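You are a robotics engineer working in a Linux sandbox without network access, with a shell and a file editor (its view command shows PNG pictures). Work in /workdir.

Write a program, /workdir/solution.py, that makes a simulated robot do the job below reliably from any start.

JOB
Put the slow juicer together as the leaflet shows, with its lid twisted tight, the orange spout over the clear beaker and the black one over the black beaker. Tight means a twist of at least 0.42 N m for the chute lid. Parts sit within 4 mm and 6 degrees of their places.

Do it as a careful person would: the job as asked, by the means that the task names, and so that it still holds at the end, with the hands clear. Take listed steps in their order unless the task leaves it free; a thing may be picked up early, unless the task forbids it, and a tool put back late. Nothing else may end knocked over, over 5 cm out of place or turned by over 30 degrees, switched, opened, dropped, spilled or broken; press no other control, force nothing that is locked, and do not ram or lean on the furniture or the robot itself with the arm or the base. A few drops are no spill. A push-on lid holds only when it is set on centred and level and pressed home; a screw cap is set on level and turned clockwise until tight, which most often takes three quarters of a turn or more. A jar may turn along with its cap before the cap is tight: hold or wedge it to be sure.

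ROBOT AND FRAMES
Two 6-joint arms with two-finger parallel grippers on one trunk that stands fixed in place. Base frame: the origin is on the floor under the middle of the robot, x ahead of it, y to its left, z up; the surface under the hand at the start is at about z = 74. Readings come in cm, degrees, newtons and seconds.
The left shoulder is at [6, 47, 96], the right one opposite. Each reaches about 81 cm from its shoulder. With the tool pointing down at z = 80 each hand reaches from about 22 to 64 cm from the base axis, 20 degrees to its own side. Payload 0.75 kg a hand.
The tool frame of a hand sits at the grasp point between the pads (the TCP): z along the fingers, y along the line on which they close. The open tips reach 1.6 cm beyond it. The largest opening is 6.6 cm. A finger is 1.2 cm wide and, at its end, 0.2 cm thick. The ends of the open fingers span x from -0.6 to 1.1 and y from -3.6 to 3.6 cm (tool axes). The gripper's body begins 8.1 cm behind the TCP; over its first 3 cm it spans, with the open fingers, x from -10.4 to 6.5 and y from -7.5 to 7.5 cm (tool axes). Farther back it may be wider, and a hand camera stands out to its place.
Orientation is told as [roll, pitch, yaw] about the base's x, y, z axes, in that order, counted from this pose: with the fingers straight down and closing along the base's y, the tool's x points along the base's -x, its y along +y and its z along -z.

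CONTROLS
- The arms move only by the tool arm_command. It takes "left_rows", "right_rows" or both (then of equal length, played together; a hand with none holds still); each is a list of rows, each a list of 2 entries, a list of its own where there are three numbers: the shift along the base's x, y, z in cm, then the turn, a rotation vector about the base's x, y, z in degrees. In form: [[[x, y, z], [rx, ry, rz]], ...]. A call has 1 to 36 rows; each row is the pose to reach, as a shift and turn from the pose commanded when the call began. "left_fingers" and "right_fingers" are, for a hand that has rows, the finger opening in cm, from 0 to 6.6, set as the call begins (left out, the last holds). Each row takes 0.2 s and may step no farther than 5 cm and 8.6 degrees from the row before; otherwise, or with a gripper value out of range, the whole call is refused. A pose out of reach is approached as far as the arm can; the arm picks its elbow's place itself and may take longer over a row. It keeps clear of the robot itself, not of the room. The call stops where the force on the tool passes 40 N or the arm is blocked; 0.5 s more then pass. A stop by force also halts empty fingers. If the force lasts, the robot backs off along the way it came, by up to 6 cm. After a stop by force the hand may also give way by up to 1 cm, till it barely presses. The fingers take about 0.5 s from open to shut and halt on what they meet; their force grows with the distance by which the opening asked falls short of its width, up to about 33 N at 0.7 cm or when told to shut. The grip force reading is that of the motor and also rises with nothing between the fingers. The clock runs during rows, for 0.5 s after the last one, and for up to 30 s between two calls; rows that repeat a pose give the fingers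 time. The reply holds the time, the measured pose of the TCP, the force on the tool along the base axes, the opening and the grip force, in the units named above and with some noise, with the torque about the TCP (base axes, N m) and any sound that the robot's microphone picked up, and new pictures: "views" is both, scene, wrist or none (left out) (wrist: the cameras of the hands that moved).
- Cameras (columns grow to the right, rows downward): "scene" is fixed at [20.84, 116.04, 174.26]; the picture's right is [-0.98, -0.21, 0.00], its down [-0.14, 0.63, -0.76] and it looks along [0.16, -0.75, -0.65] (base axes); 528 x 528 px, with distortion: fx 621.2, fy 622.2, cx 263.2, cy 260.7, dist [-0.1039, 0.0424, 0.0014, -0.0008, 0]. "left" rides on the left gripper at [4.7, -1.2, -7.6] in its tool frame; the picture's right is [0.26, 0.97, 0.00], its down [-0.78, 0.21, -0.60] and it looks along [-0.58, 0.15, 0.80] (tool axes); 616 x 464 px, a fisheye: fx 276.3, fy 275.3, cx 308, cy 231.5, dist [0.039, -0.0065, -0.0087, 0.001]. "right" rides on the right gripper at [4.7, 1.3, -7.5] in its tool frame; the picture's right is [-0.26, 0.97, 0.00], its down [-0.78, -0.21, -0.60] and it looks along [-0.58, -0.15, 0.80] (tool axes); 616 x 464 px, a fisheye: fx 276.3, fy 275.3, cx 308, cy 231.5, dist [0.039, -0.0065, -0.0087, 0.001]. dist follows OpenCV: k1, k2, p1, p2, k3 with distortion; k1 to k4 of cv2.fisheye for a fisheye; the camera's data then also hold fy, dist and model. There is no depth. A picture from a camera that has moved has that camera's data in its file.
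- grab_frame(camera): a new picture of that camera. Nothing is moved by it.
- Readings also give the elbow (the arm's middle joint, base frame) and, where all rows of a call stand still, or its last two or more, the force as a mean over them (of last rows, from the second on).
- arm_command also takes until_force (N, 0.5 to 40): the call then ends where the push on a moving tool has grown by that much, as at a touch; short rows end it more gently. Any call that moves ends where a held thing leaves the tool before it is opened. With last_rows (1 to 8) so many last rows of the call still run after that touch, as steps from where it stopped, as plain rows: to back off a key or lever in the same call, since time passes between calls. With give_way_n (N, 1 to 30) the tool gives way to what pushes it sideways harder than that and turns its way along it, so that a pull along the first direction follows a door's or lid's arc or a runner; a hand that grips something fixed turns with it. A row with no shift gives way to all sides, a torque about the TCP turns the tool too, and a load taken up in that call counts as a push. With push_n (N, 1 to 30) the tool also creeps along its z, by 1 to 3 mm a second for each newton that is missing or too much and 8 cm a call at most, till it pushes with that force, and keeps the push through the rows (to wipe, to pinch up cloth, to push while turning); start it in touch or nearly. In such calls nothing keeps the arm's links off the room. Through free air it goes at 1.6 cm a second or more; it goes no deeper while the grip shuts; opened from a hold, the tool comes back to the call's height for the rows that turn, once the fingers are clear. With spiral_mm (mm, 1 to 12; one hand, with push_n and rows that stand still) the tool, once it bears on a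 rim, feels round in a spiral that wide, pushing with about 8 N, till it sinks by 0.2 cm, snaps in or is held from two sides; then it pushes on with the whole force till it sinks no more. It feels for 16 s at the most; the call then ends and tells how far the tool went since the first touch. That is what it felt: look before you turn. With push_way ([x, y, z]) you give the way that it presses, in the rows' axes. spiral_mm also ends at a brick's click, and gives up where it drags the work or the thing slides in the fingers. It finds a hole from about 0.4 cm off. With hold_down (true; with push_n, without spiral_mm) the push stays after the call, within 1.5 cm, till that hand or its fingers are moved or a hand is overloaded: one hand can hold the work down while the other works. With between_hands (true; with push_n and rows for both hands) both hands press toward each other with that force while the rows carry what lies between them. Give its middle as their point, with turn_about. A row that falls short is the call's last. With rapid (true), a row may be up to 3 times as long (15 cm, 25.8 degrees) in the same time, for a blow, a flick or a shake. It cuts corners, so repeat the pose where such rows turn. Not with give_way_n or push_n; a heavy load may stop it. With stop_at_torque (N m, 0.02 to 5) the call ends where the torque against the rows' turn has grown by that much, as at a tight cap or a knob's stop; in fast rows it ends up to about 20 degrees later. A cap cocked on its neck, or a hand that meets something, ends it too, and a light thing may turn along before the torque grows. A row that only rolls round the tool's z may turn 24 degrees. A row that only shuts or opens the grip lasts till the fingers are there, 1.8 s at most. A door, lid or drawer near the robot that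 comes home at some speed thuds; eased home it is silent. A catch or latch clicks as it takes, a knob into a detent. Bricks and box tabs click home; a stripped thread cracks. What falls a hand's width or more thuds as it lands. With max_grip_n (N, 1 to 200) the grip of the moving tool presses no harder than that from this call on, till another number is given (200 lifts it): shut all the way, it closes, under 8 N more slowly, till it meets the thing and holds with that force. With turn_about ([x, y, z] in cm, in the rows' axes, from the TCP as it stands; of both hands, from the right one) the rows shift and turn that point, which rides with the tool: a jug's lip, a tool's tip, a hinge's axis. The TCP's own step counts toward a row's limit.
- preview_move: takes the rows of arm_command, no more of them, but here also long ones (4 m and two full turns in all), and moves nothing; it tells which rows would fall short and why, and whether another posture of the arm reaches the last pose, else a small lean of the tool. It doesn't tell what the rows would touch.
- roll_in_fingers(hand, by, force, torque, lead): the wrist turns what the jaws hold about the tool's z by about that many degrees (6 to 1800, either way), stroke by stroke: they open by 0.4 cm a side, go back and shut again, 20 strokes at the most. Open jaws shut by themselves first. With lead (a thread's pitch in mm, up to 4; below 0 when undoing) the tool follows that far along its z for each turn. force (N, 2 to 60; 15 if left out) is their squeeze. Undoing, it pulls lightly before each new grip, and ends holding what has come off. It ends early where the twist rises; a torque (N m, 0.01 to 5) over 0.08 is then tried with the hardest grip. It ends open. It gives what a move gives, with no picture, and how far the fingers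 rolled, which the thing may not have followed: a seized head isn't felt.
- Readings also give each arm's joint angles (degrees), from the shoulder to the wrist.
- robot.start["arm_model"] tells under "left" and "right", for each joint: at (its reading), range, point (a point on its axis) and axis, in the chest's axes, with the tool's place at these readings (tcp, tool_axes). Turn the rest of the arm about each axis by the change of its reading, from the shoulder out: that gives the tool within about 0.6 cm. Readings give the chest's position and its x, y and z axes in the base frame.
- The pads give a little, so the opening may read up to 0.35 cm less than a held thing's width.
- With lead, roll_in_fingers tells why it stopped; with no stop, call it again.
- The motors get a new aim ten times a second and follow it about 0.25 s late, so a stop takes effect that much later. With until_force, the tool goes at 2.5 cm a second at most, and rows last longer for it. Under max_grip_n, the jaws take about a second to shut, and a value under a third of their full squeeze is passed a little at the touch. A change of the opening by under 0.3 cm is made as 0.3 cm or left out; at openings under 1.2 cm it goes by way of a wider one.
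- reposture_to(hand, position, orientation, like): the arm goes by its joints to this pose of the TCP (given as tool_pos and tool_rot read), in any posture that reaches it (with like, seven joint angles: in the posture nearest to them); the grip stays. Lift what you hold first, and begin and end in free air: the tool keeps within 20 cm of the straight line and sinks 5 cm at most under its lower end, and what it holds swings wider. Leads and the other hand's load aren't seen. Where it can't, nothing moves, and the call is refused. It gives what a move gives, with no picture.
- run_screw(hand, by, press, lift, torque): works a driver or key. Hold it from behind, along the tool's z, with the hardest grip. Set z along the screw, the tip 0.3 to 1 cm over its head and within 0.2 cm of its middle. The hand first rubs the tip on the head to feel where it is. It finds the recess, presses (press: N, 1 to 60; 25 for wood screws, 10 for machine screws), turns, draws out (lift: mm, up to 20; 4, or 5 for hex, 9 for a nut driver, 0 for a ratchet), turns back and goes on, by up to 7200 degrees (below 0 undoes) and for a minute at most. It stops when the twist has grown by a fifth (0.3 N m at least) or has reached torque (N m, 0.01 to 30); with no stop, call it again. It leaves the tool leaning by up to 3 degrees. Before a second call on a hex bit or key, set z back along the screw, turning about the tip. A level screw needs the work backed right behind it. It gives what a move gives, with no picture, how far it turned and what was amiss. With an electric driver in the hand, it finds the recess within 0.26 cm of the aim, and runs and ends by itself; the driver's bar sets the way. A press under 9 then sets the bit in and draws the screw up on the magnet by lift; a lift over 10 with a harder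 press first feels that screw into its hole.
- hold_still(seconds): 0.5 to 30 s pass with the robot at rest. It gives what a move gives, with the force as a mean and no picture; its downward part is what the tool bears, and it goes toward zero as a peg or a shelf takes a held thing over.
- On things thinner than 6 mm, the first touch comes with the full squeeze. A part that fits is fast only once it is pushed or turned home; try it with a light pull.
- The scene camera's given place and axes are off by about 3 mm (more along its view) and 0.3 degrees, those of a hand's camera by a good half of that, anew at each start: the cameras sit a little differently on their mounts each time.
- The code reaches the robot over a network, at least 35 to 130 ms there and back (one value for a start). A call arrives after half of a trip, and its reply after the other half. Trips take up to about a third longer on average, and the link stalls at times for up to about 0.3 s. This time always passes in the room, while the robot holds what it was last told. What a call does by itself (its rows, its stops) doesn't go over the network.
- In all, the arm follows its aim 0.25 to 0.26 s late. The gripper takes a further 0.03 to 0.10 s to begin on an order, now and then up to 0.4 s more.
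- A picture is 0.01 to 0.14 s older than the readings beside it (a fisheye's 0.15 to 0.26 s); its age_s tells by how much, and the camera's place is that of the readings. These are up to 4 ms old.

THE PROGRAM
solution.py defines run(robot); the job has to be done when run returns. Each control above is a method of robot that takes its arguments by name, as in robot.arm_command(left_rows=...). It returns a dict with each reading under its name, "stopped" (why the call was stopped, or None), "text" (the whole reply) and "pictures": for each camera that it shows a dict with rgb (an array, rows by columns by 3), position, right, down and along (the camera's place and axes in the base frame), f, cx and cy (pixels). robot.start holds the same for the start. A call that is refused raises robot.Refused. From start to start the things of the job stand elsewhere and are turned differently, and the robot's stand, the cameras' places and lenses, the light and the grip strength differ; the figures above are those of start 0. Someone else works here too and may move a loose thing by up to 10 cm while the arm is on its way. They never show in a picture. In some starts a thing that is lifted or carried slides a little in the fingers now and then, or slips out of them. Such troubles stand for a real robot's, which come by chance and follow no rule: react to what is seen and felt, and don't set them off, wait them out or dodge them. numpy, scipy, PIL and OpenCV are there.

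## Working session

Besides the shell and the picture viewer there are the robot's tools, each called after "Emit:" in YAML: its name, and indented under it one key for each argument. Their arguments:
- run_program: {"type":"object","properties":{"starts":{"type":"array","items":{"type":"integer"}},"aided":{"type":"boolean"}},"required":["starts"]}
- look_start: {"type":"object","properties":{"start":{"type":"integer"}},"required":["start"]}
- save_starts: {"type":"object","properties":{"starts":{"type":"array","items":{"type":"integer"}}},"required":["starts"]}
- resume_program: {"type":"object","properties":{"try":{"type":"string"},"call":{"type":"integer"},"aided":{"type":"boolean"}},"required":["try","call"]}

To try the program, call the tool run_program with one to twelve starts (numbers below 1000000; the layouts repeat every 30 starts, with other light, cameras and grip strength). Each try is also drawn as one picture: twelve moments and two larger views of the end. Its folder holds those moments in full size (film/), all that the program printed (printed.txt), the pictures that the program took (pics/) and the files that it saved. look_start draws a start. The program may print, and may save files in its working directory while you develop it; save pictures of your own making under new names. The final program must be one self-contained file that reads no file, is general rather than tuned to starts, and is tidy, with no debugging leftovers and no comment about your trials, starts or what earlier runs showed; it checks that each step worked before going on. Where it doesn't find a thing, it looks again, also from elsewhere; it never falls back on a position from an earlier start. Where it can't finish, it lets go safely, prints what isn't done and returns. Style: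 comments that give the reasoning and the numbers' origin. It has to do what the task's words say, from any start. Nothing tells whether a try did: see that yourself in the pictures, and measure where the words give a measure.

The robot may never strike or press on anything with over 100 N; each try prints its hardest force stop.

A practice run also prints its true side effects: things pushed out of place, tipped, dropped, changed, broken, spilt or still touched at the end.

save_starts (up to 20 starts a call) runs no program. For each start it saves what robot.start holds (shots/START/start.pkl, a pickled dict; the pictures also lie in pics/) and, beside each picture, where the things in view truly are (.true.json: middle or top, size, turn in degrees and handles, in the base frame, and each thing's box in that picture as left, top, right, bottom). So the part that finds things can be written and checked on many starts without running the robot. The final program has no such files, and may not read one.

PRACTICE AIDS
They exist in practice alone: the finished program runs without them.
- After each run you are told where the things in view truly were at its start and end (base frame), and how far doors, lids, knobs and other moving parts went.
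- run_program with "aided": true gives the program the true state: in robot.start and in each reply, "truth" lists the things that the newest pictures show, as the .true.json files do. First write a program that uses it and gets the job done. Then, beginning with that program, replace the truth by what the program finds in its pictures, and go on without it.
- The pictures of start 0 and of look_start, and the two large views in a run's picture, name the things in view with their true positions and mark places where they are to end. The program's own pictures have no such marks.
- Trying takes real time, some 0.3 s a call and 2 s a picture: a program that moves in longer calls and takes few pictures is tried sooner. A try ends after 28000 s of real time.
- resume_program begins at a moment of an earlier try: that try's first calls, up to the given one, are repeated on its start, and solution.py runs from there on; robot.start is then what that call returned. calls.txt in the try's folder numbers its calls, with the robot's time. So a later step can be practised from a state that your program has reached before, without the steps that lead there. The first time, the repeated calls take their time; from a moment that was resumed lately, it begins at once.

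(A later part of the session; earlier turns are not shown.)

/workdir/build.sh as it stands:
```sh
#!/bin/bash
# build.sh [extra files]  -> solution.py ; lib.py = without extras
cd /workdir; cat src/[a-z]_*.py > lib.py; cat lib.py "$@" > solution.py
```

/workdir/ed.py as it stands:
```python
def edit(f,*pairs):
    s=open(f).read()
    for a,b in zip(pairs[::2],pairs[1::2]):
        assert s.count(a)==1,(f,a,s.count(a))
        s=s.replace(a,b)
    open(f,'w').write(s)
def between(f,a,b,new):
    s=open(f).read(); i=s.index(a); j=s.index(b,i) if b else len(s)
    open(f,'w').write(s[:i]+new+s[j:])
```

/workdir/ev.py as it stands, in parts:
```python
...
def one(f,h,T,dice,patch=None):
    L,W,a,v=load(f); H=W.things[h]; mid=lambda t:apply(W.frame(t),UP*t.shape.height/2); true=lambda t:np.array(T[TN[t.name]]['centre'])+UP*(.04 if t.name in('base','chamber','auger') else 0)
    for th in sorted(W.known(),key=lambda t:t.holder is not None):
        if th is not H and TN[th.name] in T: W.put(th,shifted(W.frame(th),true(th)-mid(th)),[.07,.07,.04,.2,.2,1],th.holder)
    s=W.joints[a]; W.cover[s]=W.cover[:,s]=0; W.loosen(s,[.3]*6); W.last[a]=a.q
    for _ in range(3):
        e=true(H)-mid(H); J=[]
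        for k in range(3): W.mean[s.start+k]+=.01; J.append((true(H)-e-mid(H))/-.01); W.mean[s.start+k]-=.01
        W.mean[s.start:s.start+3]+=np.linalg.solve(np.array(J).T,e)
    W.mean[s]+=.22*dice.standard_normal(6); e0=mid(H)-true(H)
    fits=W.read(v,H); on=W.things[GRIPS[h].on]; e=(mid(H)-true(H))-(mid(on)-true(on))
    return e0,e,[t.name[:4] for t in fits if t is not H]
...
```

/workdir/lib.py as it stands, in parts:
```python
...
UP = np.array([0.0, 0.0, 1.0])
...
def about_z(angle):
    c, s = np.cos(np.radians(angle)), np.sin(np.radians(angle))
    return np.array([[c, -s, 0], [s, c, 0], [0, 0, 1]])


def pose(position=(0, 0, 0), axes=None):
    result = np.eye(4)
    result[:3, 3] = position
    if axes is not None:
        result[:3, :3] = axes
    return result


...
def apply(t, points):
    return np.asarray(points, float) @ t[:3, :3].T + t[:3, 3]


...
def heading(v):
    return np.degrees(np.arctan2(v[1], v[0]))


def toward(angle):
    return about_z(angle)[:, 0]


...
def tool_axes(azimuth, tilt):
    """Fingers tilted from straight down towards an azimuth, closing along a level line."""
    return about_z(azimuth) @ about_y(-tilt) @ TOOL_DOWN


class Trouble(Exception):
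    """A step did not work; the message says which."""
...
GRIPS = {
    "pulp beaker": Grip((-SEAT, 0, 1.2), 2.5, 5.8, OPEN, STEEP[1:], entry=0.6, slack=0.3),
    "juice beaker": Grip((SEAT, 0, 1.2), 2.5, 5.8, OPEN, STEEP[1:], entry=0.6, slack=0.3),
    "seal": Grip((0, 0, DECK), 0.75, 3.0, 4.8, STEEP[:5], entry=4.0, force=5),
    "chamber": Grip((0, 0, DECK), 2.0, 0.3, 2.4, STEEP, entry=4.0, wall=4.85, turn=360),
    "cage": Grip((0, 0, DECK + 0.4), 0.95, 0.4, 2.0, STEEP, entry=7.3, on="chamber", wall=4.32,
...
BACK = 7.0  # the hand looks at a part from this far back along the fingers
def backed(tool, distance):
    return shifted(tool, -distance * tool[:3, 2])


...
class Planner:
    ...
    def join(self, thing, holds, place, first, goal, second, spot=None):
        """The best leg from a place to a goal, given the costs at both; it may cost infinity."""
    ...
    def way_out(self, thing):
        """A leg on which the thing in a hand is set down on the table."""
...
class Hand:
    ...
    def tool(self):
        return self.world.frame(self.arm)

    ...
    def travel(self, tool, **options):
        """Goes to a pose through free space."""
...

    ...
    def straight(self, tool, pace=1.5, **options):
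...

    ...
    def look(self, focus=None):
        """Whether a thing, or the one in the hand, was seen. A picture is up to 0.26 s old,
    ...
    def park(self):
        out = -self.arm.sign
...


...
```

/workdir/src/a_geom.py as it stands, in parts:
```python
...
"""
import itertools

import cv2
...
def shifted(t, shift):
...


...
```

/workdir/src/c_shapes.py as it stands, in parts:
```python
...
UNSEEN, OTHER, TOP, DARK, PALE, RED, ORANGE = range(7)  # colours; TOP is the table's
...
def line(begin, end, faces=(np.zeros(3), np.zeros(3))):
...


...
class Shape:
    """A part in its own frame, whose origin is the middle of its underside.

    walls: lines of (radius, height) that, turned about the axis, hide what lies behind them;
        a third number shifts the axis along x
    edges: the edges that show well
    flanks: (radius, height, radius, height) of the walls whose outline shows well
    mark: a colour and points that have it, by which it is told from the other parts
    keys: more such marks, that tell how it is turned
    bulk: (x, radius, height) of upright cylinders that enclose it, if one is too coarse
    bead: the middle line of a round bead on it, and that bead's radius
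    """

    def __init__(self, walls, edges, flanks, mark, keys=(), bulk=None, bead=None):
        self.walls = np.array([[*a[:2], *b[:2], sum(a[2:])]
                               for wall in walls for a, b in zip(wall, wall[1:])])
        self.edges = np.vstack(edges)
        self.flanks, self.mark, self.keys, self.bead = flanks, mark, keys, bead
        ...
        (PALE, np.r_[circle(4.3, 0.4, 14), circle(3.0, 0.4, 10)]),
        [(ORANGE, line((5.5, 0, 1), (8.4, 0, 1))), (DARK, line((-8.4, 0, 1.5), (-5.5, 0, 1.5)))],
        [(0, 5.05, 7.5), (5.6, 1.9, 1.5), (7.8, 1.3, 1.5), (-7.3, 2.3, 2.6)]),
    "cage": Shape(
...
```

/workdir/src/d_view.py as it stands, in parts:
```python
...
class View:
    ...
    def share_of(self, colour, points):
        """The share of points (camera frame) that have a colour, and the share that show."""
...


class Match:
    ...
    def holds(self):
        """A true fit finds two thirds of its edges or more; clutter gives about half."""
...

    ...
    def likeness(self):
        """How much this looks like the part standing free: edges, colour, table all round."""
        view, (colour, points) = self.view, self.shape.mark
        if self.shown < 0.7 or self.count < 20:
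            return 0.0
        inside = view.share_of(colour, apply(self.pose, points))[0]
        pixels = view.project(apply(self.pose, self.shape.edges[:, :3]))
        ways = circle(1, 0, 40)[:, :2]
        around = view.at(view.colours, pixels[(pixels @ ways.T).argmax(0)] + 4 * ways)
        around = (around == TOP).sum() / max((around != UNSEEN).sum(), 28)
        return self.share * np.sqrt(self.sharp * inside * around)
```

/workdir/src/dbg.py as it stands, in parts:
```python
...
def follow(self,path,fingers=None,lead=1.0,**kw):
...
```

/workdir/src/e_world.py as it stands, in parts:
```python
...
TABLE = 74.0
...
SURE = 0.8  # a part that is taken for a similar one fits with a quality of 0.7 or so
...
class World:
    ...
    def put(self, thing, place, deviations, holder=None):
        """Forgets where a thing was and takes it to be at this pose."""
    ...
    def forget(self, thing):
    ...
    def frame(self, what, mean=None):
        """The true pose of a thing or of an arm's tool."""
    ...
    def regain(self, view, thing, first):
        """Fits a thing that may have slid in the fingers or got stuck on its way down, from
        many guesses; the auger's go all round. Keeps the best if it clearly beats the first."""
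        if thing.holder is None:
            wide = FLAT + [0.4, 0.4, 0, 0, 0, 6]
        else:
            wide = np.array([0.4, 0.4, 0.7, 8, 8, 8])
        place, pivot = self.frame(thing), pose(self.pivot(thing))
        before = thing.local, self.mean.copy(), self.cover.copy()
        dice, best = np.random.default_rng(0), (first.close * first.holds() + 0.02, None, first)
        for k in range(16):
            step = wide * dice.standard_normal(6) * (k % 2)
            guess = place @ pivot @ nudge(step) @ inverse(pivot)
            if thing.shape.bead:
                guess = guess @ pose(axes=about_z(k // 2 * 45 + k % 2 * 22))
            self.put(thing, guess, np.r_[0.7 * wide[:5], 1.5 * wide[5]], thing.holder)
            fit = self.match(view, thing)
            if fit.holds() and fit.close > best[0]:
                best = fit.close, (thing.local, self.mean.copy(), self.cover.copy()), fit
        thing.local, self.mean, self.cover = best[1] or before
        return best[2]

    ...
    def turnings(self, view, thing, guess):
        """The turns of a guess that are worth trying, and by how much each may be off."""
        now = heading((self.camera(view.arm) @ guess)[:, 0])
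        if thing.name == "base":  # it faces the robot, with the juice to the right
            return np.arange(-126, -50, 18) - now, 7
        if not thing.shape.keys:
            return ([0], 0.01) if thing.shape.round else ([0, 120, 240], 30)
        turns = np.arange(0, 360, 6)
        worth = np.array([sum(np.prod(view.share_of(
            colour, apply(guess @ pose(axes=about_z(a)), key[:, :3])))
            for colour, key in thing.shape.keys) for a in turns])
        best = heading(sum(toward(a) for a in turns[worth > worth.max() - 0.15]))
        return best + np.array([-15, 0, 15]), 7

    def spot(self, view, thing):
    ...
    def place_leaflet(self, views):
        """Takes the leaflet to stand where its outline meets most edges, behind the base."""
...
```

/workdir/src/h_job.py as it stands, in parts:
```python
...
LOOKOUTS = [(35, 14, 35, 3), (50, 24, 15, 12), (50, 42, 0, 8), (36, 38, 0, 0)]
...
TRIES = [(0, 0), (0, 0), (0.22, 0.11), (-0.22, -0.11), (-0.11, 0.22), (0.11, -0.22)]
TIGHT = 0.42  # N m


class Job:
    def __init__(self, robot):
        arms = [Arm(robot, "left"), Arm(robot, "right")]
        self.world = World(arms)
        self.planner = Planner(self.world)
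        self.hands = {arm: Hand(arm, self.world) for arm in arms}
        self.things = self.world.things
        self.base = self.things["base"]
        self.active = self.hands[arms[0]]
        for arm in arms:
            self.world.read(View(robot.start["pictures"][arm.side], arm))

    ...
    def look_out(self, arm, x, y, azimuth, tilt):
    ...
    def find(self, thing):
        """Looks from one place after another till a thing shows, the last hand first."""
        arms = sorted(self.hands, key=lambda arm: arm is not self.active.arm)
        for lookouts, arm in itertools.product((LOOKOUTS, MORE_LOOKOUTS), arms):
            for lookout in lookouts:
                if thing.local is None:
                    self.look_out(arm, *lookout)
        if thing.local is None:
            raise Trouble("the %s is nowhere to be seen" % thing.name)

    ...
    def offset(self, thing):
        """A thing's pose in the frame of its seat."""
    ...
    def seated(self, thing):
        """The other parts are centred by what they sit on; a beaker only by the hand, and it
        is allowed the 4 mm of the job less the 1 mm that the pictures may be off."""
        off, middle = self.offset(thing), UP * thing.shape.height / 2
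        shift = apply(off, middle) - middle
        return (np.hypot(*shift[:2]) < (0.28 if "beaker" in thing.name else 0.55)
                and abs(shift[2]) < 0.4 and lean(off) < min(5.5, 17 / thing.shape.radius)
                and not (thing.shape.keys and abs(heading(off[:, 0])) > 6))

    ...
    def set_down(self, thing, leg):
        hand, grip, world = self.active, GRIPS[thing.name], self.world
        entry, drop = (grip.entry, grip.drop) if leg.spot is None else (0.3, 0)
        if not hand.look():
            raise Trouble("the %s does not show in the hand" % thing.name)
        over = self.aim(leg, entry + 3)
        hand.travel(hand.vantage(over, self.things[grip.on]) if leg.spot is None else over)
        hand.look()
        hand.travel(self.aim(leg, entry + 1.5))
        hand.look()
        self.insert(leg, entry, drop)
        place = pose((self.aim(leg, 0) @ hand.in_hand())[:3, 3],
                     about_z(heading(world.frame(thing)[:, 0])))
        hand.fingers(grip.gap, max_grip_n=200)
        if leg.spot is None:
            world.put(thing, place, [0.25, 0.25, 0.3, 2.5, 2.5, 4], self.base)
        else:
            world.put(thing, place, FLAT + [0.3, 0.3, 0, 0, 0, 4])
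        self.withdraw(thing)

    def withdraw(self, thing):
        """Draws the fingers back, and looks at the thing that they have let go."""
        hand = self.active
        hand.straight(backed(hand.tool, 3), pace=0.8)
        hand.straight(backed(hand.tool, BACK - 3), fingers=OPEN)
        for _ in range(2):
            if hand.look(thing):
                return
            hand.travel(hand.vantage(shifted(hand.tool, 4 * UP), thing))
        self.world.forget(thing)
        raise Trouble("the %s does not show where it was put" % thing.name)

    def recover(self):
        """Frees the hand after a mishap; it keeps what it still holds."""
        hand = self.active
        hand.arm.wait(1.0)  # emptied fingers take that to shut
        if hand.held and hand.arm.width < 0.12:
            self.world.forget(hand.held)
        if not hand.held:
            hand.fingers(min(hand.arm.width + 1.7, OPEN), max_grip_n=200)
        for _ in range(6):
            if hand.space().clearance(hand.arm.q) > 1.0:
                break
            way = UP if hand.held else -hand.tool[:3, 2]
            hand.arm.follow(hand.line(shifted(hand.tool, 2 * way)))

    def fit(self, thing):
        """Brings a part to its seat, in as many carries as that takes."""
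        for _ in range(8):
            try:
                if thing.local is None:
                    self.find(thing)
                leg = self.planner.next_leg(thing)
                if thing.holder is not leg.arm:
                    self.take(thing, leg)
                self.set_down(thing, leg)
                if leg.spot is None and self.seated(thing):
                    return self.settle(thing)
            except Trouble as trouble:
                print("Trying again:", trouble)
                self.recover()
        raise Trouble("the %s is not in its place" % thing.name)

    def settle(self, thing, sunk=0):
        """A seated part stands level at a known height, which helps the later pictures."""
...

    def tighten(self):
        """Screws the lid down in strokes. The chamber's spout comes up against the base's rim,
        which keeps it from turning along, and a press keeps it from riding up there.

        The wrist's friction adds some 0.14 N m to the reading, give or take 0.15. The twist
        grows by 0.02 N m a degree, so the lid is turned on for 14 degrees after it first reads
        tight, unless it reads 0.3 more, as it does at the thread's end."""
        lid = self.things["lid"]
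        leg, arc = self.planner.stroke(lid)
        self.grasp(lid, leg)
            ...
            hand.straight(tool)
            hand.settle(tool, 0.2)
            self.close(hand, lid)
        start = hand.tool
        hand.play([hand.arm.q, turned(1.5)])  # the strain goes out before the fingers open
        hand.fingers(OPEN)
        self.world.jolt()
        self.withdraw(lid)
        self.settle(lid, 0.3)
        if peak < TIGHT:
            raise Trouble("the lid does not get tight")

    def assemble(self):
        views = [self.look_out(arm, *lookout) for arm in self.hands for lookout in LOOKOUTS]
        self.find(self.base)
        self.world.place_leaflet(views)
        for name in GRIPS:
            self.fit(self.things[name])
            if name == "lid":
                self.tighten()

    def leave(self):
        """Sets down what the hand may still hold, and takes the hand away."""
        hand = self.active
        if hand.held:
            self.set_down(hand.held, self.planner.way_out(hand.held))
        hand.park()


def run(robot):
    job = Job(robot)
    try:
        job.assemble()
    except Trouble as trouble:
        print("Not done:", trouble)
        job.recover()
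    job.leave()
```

View /workdir/v/a.png

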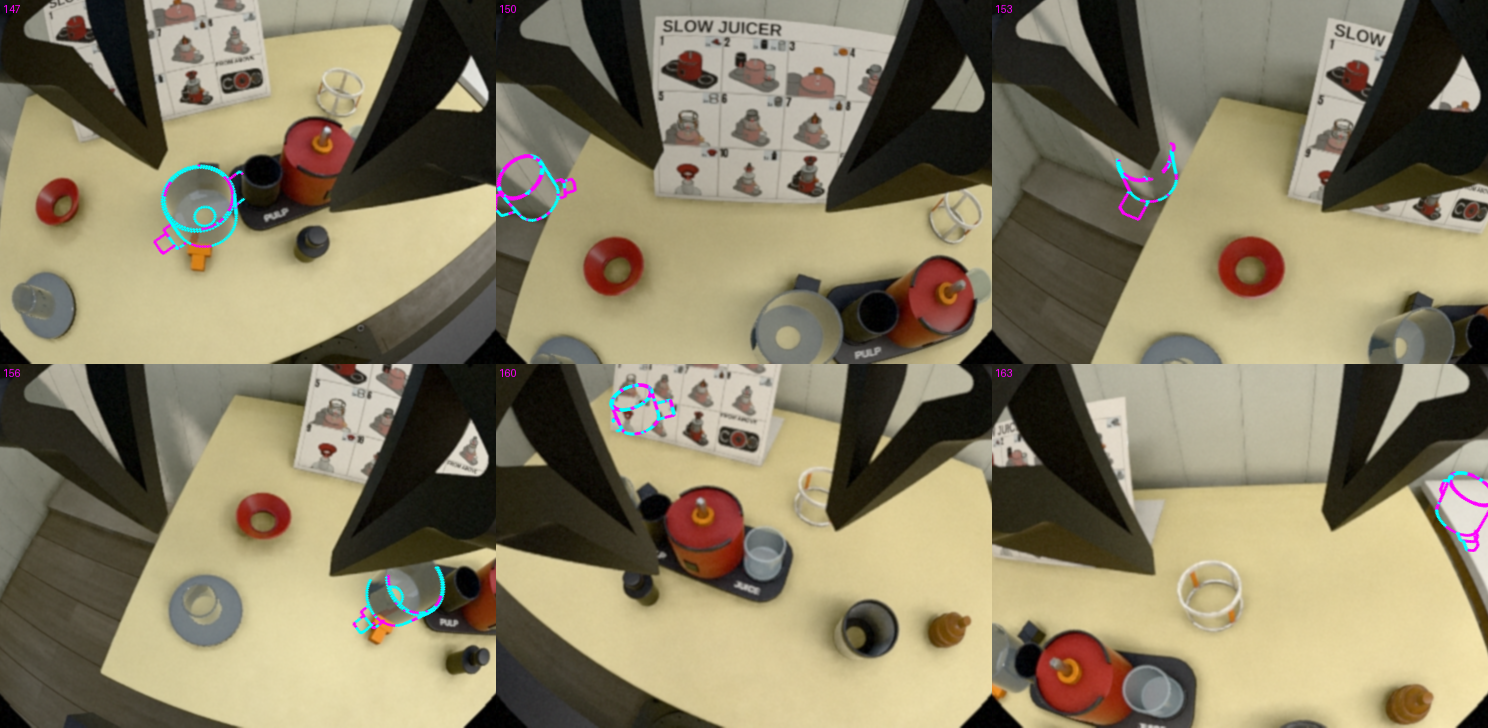

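```bash
cd /workdir && cat > /tmp/p1.py <<'EOF'
from ed import *
edit('src/c_shapes.py',
"""        [(ORANGE, line((5.5, 0, 1), (8.4, 0, 1))), (DARK, line((-8.4, 0, 1.5), (-5.5, 0, 1.5)))],
""","""        [(ORANGE, line((5.5, 0, 1), (8.4, 0, 1)), 1.0),
         (DARK, line((-8.4, 0, 1.5), (-5.5, 0, 1.5)), 0.4)],  # much else is dark, too
""",
"    keys: more such marks, that tell how it is turned\n","    keys: more such marks, each with a weight, that tell how it is turned\n")
edit('src/e_world.py',
"""        worth = np.array([sum(np.prod(view.share_of(
            colour, apply(guess @ pose(axes=about_z(a)), key[:, :3])))
            for colour, key in thing.shape.keys) for a in turns])
        best = heading(sum(toward(a) for a in turns[worth > worth.max() - 0.15]))
        return best + np.array([-15, 0, 15]), 7
""","""        worth = np.array([sum(weight * np.prod(view.share_of(
            colour, apply(guess @ pose(axes=about_z(a)), key[:, :3])))
            for colour, key, weight in thing.shape.keys) for a in turns])
        best = heading(sum(toward(a) for a in turns[worth > worth.max() - 0.1]))
        return best + np.array([-30, -15, 0, 15, 30]), 7
""",
"""        dice, best = np.random.default_rng(0), (first.close * first.holds() + 0.02, None, first)
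""","""        # Among the many rims of the stack, some wrong pose always fits a little better.
        mark = first.close + 0.11 if thing.holder is self.things["base"] else 0
        best = max(mark, first.close * first.holds() + 0.02), None, first
        dice = np.random.default_rng(0)
""")
edit('src/d_view.py',
"""        around = (around == TOP).sum() / max((around != UNSEEN).sum(), 28)
        return self.share * np.sqrt(self.sharp * inside * around)
""","""        around = (around == TOP).sum() / max((around != UNSEEN).sum(), 28)
        return self.share * np.sqrt(self.sharp * inside * min(around / 0.8, 1))
""",
'"""How much this looks like the part standing free: edges, colour, table all round."""','"""How much this looks like the part on the table: edges, colour, table nearly all round."""')
EOF
python /tmp/p1.py && ./build.sh && rm -f v/a.png && python why.py 016 54 chamber 147 150 156 ; (python surv.py 009 > /tmp/s1.txt & python surv.py 012 016 > /tmp/s2.txt; wait); cat /tmp/s1.txt /tmp/s2.txt
```

```text
147 ([47.1, 21.9, 77.7], 159.0, 0) 5 ('0.65 sh 0.87 0.83 shown 1.00', array([47.71, 21.13, 74.05]), '158')
150 ([47.1, 21.9, 77.7], 159.0, 0) 5 ('0.14 sh 0.42 0.25 shown 1.00', array([67.78, 67.56, 73.14]), '6')
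156 ([47.1, 21.9, 77.7], 159.0, 0) 5 ('0.07 sh 0.63 0.40 shown 1.00', array([87.90, 37.16, 71.45]), '-18')
start30 mean 0.33 40s  base yaw 0 juice beaker trust 0.78 chamber yaw -0 auger trust 0.76
start31 mean 0.42 41s  base yaw -0 chamber yaw -1
start32 mean 1.00 44s  base yaw 0 juice beaker trust 0.78 chamber yaw 0
start33 mean 0.78 33s  base yaw 0 chamber yaw -0
start34 mean 0.20 14s  base yaw -0 chamber yaw -0 auger trust 0.79
start35 mean 0.49 14s  base yaw -0 chamber yaw -1
start36 mean 0.38 14s  base yaw 0 chamber yaw -0
start37 mean 0.44 15s  base yaw 0 juice beaker trust 0.75 chamber yaw 1 auger trust 0.76
start38 mean 0.33 13s  base yaw 0 chamber yaw 0
start39 mean 0.83 13s  base yaw 0 chamber yaw 0
start41 mean 1.26 52s  base yaw -1 juice beaker trust 0.75 chamber yaw -1
start42 mean 0.55 35s  base yaw -0 chamber yaw -0
start43 mean 0.42 38s  base yaw -0 chamber yaw 0
start44 mean 0.49 30s  base yaw 1 chamber yaw 1Traceback (most recent call last):
  File "/workdir/surv.py", line 32, in <module>
    for d in sorted(glob.glob('runs/%s*'%r.rstrip('v'))): replay(d,verbose=r.endswith('v'))
                                                          ~~~~~~^^^^^^^^^^^^^^^^^^^^^^^^^^^
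  File "/workdir/surv.py", line 10, in replay
    st,seq=looks(d); arms=[Arm(Fake(st),s) for s in('left','right')]; W=World(arms); T={}; t0=time.time()
           ~~~~~^^^
  File "/workdir/surv.py", line 7, in looks
    st=pickle.load(open('shots/%s/start.pkl'%d.split('start')[-1],'rb')); Ls=[pickle.load(open(f,'rb')) for f in sorted(glob.glob(d+'/look*.pkl'))[:8]]
                   ~~~~^^^^^^^^^^^^^^^^^^^^^^^^^^^^^^^^^^^^^^^^^^^^^^^^
FileNotFoundError: [Errno 2] No such file or directory: 'shots/45/start.pkl'
```

```bash
cd /workdir && cat > /tmp/p2.py <<'EOF'
from ed import *
edit('src/h_job.py',
"""        if thing.local is None:
            raise Trouble("the %s is nowhere to be seen" % thing.name)
""","""        if thing.local is None and not (thing is not self.base and self.on_seat(thing)):
            raise Trouble("the %s is nowhere to be seen" % thing.name)

    def on_seat(self, thing):
        \"\"\"Whether a part that is not on the table has slid into its place.\"\"\"
        hand, seat = self.active, self.planner.seat(thing)
        for azimuth in (20, 50):
            axes = tool_axes(hand.arm.sign * azimuth, 20)
            hand.travel(backed(pose(seat[:3, 3] + UP * thing.shape.height, axes), BACK + 5))
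            self.world.put(thing, seat, SEATED, self.base)
            if hand.look(thing) and thing.trust > SURE:
                return True
            self.world.forget(thing)
        return False
""",
"""        off, middle = self.offset(thing), UP * thing.shape.height / 2
        shift = apply(off, middle) - middle
        return (np.hypot""","""        off, middle = self.offset(thing), UP * thing.shape.height / 2
        shift, drop = apply(off, middle) - middle, GRIPS[thing.name].drop
        if drop:  # it has fallen into the chamber or not; the lid will show if it stands proud
            return shift[2] < drop - 0.3 and np.hypot(*shift[:2]) < 0.9
        return (np.hypot""",
"""            world.put(thing, place, [0.25, 0.25, 0.3, 2.5, 2.5, 4], self.base)
""","""            world.put(thing, place, SEATED, self.base)
""",
"""        for _ in range(2):
            if hand.look(thing):
                return
""","""        for _ in range(3):
            if hand.look(thing):
                return
""",
"TIGHT = 0.42  # N m\n","TIGHT = 0.42  # N m\nSEATED = [0.18, 0.18, 0.1, 0.8, 0.8, 4]  # how truly a part lies once it is let go on its seat\n")
EOF
python /tmp/p2.py && grep -n "SEATED" runs/016*/log.txt | sed -E 's/runs.016_start//' | awk '{print}' | cut -c1-150 | sort -k3,4 | awk 'NR%2==0' | head -70
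```

```text
52/log.txt:132:   NOT SEATED pusher off [-0.27 -0.22  0.19] lean 5.7 yaw 108.6 | true [38.0, 13.0, 96.4] tilt 0 yaw 162.0
56/log.txt:135:   NOT SEATED pusher off [ 0.57 -0.26  0.37] lean 1.0 yaw -129.3 | true [43.2, 12.8, 96.4] tilt 0 yaw 151.0
50/log.txt:75:   NOT SEATED strainer off [-0.54 -0.34  0.78] lean 4.6 yaw -143.6 | true [43.1, 18.2, 87.3] tilt 0 yaw 70.0
47/log.txt:101:   SEATED auger off [-0.01  0.04  0.15] lean 0.9 yaw -119.1 | true [43.1, -2.0, 88.3] tilt 0 yaw 152.0
51/log.txt:77:   SEATED auger off [ 0.17 -0.10  0.10] lean 0.5 yaw 59.6 | true [53.0, -2.0, 88.3] tilt 0 yaw -32.0
53/log.txt:74:   SEATED auger off [-0.02 -0.02  0.12] lean 0.9 yaw -179.7 | true [43.0, 8.0, 88.3] tilt 0 yaw 90.0
55/log.txt:80:   SEATED auger off [-0.08  0.02  0.13] lean 0.6 yaw 174.5 | true [53.0, 8.0, 88.3] tilt 0 yaw 85.0
57/log.txt:80:   SEATED auger off [-0.02 -0.12  0.18] lean 1.2 yaw -127.2 | true [53.0, -2.0, 88.3] tilt 0 yaw 143.0
47/log.txt:57:   SEATED cage off [ 0.05  0.07 -0.05] lean 1.3 yaw 101.9 | true [43.0, -2.1, 87.1] tilt 0 yaw 4.0
50/log.txt:58:   SEATED cage off [ 0.03  0.03 -0.08] lean 1.3 yaw 24.0 | true [42.9, 17.8, 87.1] tilt 0 yaw -124.0
52/log.txt:55:   SEATED cage off [ 0.05 -0.03 -0.05] lean 1.2 yaw 21.1 | true [38.1, 12.9, 87.1] tilt 0 yaw -151.0
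54/log.txt:122:   SEATED cage off [ 0.06 -0.03 -0.06] lean 1.7 yaw 115.1 | true [48.0, 2.7, 87.1] tilt 0 yaw -117.0
56/log.txt:59:   SEATED cage off [-0.12  0.10 -0.05] lean 0.7 yaw -172.8 | true [43.1, 13.2, 87.1] tilt 0 yaw 123.0
45/log.txt:54:   SEATED chamber off [ 0.21  0.18 -0.10] lean 1.0 yaw -0.7 | true [43.1, 7.8, 87.2] tilt 0 yaw -91.0
48/log.txt:46:   SEATED chamber off [ 0.13  0.05 -0.02] lean 0.3 yaw -2.0 | true [58.1, 12.9, 87.2] tilt 0 yaw -92.0
50/log.txt:44:   SEATED chamber off [0.17 0.06 0.06] lean 0.7 yaw -0.4 | true [43.1, 17.8, 87.2] tilt 0 yaw -90.0
52/log.txt:46:   SEATED chamber off [ 0.11  0.13 -0.02] lean 0.5 yaw -0.5 | true [38.1, 12.9, 87.2] tilt 0 yaw -90.0
54/log.txt:113:   SEATED chamber off [0.14 0.07 0.05] lean 0.1 yaw 0.3 | true [48.1, 2.8, 87.2] tilt 0 yaw -90.0
56/log.txt:50:   SEATED chamber off [ 0.06  0.08 -0.00] lean 0.4 yaw 1.1 | true [43.1, 12.9, 87.2] tilt 0 yaw -88.0
45/log.txt:133:   SEATED funnel off [-0.02 -0.04  0.05] lean 0.3 yaw 117.6 | true [43.1, 8.0, 97.3] tilt 0 yaw -49.0
49/log.txt:120:   SEATED funnel off [ 0.02 -0.06  0.01] lean 0.0 yaw -8.7 | true [42.9, 2.9, 97.3] tilt 0 yaw 131.0
52/log.txt:123:   SEATED funnel off [-0.00 -0.01  0.08] lean 0.3 yaw 138.9 | true [38.1, 12.8, 97.3] tilt 0 yaw 34.0
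54/log.txt:198:   SEATED funnel off [-0.11  0.04  0.07] lean 0.2 yaw 82.4 | true [48.0, 3.2, 97.3] tilt 0 yaw -125.0
56/log.txt:126:   SEATED funnel off [-0.04  0.03  0.10] lean 0.2 yaw 127.4 | true [43.0, 12.9, 97.3] tilt 0 yaw 46.0
45/log.txt:26:   SEATED juice beaker off [-0.05  0.10  0.09] lean 0.2 yaw 30.9 | true [43.1, -1.1, 78.5] tilt 0 yaw -118.0
48/log.txt:28:   SEATED juice beaker off [ 0.02 -0.08  0.07] lean 0.6 yaw 47.1 | true [58.0, 3.8, 78.5] tilt 0 yaw 148.0
50/log.txt:26:   SEATED juice beaker off [0.02 0.11 0.11] lean 0.5 yaw 4.0 | true [43.1, 8.8, 78.5] tilt 0 yaw 70.0
52/log.txt:28:   SEATED juice beaker off [0.03 0.01 0.13] lean 0.4 yaw 12.9 | true [38.0, 3.9, 78.5] tilt 0 yaw -177.0
54/log.txt:27:   SEATED juice beaker off [0.01 0.10 0.12] lean 0.3 yaw -119.7 | true [48.1, -6.1, 78.5] tilt 0 yaw 67.0
56/log.txt:26:   SEATED juice beaker off [ 0.08 -0.01  0.11] lean 0.1 yaw 6.1 | true [43.0, 3.9, 78.5] tilt 0 yaw -41.0
45/log.txt:95:   SEATED lid off [-0.01  0.01 -0.04] lean 0.1 yaw 150.1 | true [43.1, 7.9, 93.8] tilt 0 yaw -48.0
49/log.txt:81:   SEATED lid off [ 0.08  0.06 -0.01] lean 0.5 yaw -59.3 | true [42.9, 2.9, 93.8] tilt 0 yaw 62.0
52/log.txt:83:   SEATED lid off [ 0.10  0.04 -0.07] lean 0.4 yaw -130.0 | true [38.0, 12.9, 93.8] tilt 0 yaw -31.0
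54/log.txt:150:   SEATED lid off [-0.01 -0.02 -0.03] lean 0.2 yaw 164.4 | true [48.0, 2.8, 93.8] tilt 0 yaw -49.0
56/log.txt:87:   SEATED lid off [0.16 0.11 0.01] lean 0.5 yaw 151.3 | true [43.0, 12.8, 93.8] tilt 0 yaw -26.0
45/log.txt:17:   SEATED pulp beaker off [0.12 0.03 0.03] lean 0.6 yaw 40.2 | true [43.0, 17.1, 78.5] tilt 0 yaw -137.0
48/log.txt:17:   SEATED pulp beaker off [-0.08  0.10  0.06] lean 0.9 yaw 19.1 | true [58.1, 22.2, 78.5] tilt 0 yaw 177.0
50/log.txt:17:   SEATED pulp beaker off [-0.02  0.08  0.11] lean 1.6 yaw -120.1 | true [43.1, 27.1, 78.5] tilt 0 yaw 24.0
52/log.txt:17:   SEATED pulp beaker off [-0.07  0.09  0.04] lean 0.9 yaw -129.9 | true [38.1, 22.2, 78.5] tilt 0 yaw 25.0
54/log.txt:17:   SEATED pulp beaker off [0.02 0.11 0.07] lean 0.9 yaw 19.2 | true [48.1, 12.1, 78.5] tilt 0 yaw -42.0
56/log.txt:17:   SEATED pulp beaker off [0.07 0.11 0.03] lean 0.3 yaw 60.3 | true [43.1, 22.2, 78.5] tilt 0 yaw -103.0
45/log.txt:142:   SEATED pusher off [-0.01 -0.05  0.16] lean 0.1 yaw 21.7 | true [43.1, 8.1, 96.4] tilt 0 yaw 160.0
49/log.txt:129:   SEATED pusher off [ 0.08 -0.01  0.17] lean 0.8 yaw -109.4 | true [43.1, 3.1, 96.4] tilt 0 yaw 84.0
52/log.txt:150:   SEATED pusher off [0.13 0.17 0.07] lean 0.8 yaw 123.9 | true [38.2, 12.8, 96.4] tilt 0 yaw 165.0
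54/log.txt:207:   SEATED pusher off [-0.10 -0.02  0.20] lean 1.4 yaw 22.6 | true [48.1, 2.9, 96.4] tilt 0 yaw -2.0
56/log.txt:144:   SEATED pusher off [-0.06 -0.10  0.07] lean 2.0 yaw -118.9 | true [43.0, 12.9, 96.4] tilt 0 yaw 160.0
45/log.txt:45:   SEATED seal off [ 0.02 -0.03  0.02] lean 0.5 yaw 146.2 | true [42.9, 8.0, 84.0] tilt 0 yaw -35.0
48/log.txt:37:   SEATED seal off [-0.05 -0.04 -0.01] lean 0.4 yaw -61.2 | true [58.0, 13.1, 84.0] tilt 0 yaw 147.0
50/log.txt:35:   SEATED seal off [-0.00  0.05  0.07] lean 0.7 yaw 168.8 | true [43.1, 18.0, 84.0] tilt 0 yaw 126.0
52/log.txt:37:   SEATED seal off [-0.02  0.03  0.01] lean 0.7 yaw 150.2 | true [38.0, 13.0, 84.0] tilt 0 yaw -141.0
54/log.txt:40:   SEATED seal off [-0.00 -0.02 -0.00] lean 0.5 yaw -40.3 | true [48.0, 3.0, 84.0] tilt 0 yaw 170.0
56/log.txt:35:   SEATED seal off [ 0.00 -0.05  0.00] lean 0.4 yaw 9.8 | true [42.9, 13.0, 84.0] tilt 0 yaw -106.0
45/log.txt:72:   SEATED strainer off [ 0.14  0.09 -0.01] lean 0.2 yaw 48.6 | true [43.1, 7.8, 87.3] tilt 0 yaw 153.0
49/log.txt:62:   SEATED strainer off [ 0.20 -0.41  0.23] lean 1.8 yaw -151.0 | true [42.8, 3.0, 87.3] tilt 0 yaw -31.0
52/log.txt:64:   SEATED strainer off [ 0.30 -0.18  0.05] lean 2.4 yaw -157.9 | true [37.8, 12.9, 87.3] tilt 0 yaw 38.0
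54/log.txt:131:   SEATED strainer off [ 0.09  0.05 -0.01] lean 0.1 yaw -131.4 | true [48.0, 2.9, 87.3] tilt 0 yaw 13.0
56/log.txt:68:   SEATED strainer off [ 0.02 -0.01 -0.00] lean 0.7 yaw -118.6 | true [42.8, 13.0, 87.3] tilt 0 yaw -117.0
```

```bash
cd /workdir && cat > /tmp/p3.py <<'EOF'
from ed import *
between('src/h_job.py','    def assemble(self):',None,'''    def assemble(self):
        views = [self.look_out(arm, *lookout) for arm in self.hands for lookout in LOOKOUTS]
        self.find(self.base)
        self.world.place_leaflet(views)
        for name in GRIPS:
            self.fit(self.things[name])
            if name == "lid":
                self.fasten()
            self.left.remove(name)

    def leave(self):
        """Sets down what the hand may still hold, and takes the hand away."""
        hand = self.active
        for attempt in range(4):
            try:
                if hand.held and attempt < 2:
                    self.set_down(hand.held, self.planner.way_out(hand.held))
                elif hand.held:
                    self.let_go()
                return hand.park()
            except Trouble as trouble:
                print("Trying again:", trouble)
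                self.recover()

    def let_go(self):
        """Lowers the held thing right where it is till it bears on something, and opens."""
        hand, thing = self.active, self.active.held
        fall = self.world.frame(thing)[2, 3] - TABLE + 1
        hand.arm.follow(hand.line(shifted(hand.tool, -fall * UP), 0.8), until_force=10)
        self.world.forget(thing)
        self.recover()


def run(robot):
    job = Job(robot)
    try:
        job.assemble()
    except Trouble as trouble:
        print("Stopped: %s. Not done: %s." % (trouble, ", ".join(job.left)))
        job.recover()
    job.leave()
''')
edit('src/h_job.py',
"""        self.active = self.hands[arms[0]]
""","""        self.active = self.hands[arms[0]]
        self.left = list(GRIPS)
""",
"""            way = UP if hand.held else -hand.tool[:3, 2]
            hand.arm.follow(hand.line(shifted(hand.tool, 2 * way)))
""","""            way = UP if hand.held else -hand.tool[:3, 2]
            with contextlib.suppress(Trouble):
                hand.straight(shifted(hand.tool, 2 * way))
""",
"""    def tighten(self):
""","""    def fasten(self):
        \"\"\"Gets the lid tight; after a mishap it is first put right again, if need be.\"\"\"
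        lid = self.things["lid"]
        for _ in range(3):
            try:
                return self.tighten()
            except Trouble as trouble:
                print("Trying again:", trouble)
                self.recover()
                if lid.local is None or not self.seated(lid):
                    self.fit(lid)
        raise Trouble("the lid does not get tight")

    def tighten(self):
""",
"""        if peak < TIGHT:
            raise Trouble("the lid does not get tight")

    def assemble""","""        if peak < TIGHT:
            raise Trouble("the lid turns freely")

    def assemble""")
edit('src/a_geom.py',"import itertools\n","import contextlib\nimport itertools\n")
EOF
python /tmp/p3.py && ./build.sh src/dbg.py && python -c "import solution" && grep -n "def recover" -A16 src/h_job.py
```

```text
204:    def recover(self):
205-        """Frees the hand after a mishap; it keeps what it still holds."""
206-        hand = self.active
207-        hand.arm.wait(1.0)  # emptied fingers take that to shut
208-        if hand.held and hand.arm.width < 0.12:
209-            self.world.forget(hand.held)
210-        if not hand.held:
211-            hand.fingers(min(hand.arm.width + 1.7, OPEN), max_grip_n=200)
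212-        for _ in range(6):
213-            if hand.space().clearance(hand.arm.q) > 1.0:
214-                break
215-            way = UP if hand.held else -hand.tool[:3, 2]
216-            with contextlib.suppress(Trouble):
217-                hand.straight(shifted(hand.tool, 2 * way))
218-
219-    def fit(self, thing):
220-        """Brings a part to its seat, in as many carries as that takes."""
```

```bash
cd /workdir && cat > /tmp/p4.py <<'EOF'
from ed import *
edit('src/h_job.py',
"""        hand, seat = self.active, self.planner.seat(thing)
        for azimuth in (20, 50):
            axes = tool_axes(hand.arm.sign * azimuth, 20)
""","""        seat = self.planner.seat(thing)
        hand = self.hand(min(self.hands, key=lambda arm: abs(arm.shoulder[1] - seat[1, 3])))
        for aside in (-25, 25):
            axes = tool_axes(heading(seat[:3, 3] - hand.arm.shoulder) + aside, 25)
""",
"""        for _ in range(8):
            try:
                if thing.local is None:
                    self.find(thing)
                leg""","""        for _ in range(10):
            try:
                if thing.local is None:
                    self.find(thing)
                if thing.holder is self.base and self.seated(thing):
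                    return self.settle(thing)
                leg""",
"""                self.set_down(thing, leg)
                if leg.spot is None and self.seated(thing):
                    return self.settle(thing)
""","""                self.set_down(thing, leg)
""",
"""        self.settle(lid, 0.3)
        if peak < TIGHT:
            raise Trouble("the lid turns freely")
""","""        if peak < TIGHT:
            raise Trouble("the lid turns freely")
        self.settle(lid, 0.3)
""",
"""                if lid.local is None or not self.seated(lid):
                    self.fit(lid)
""","""                self.fit(lid)
""")
EOF
python /tmp/p4.py && ./build.sh src/dbg.py && python -c "import solution"
```

```text
(no output)
```

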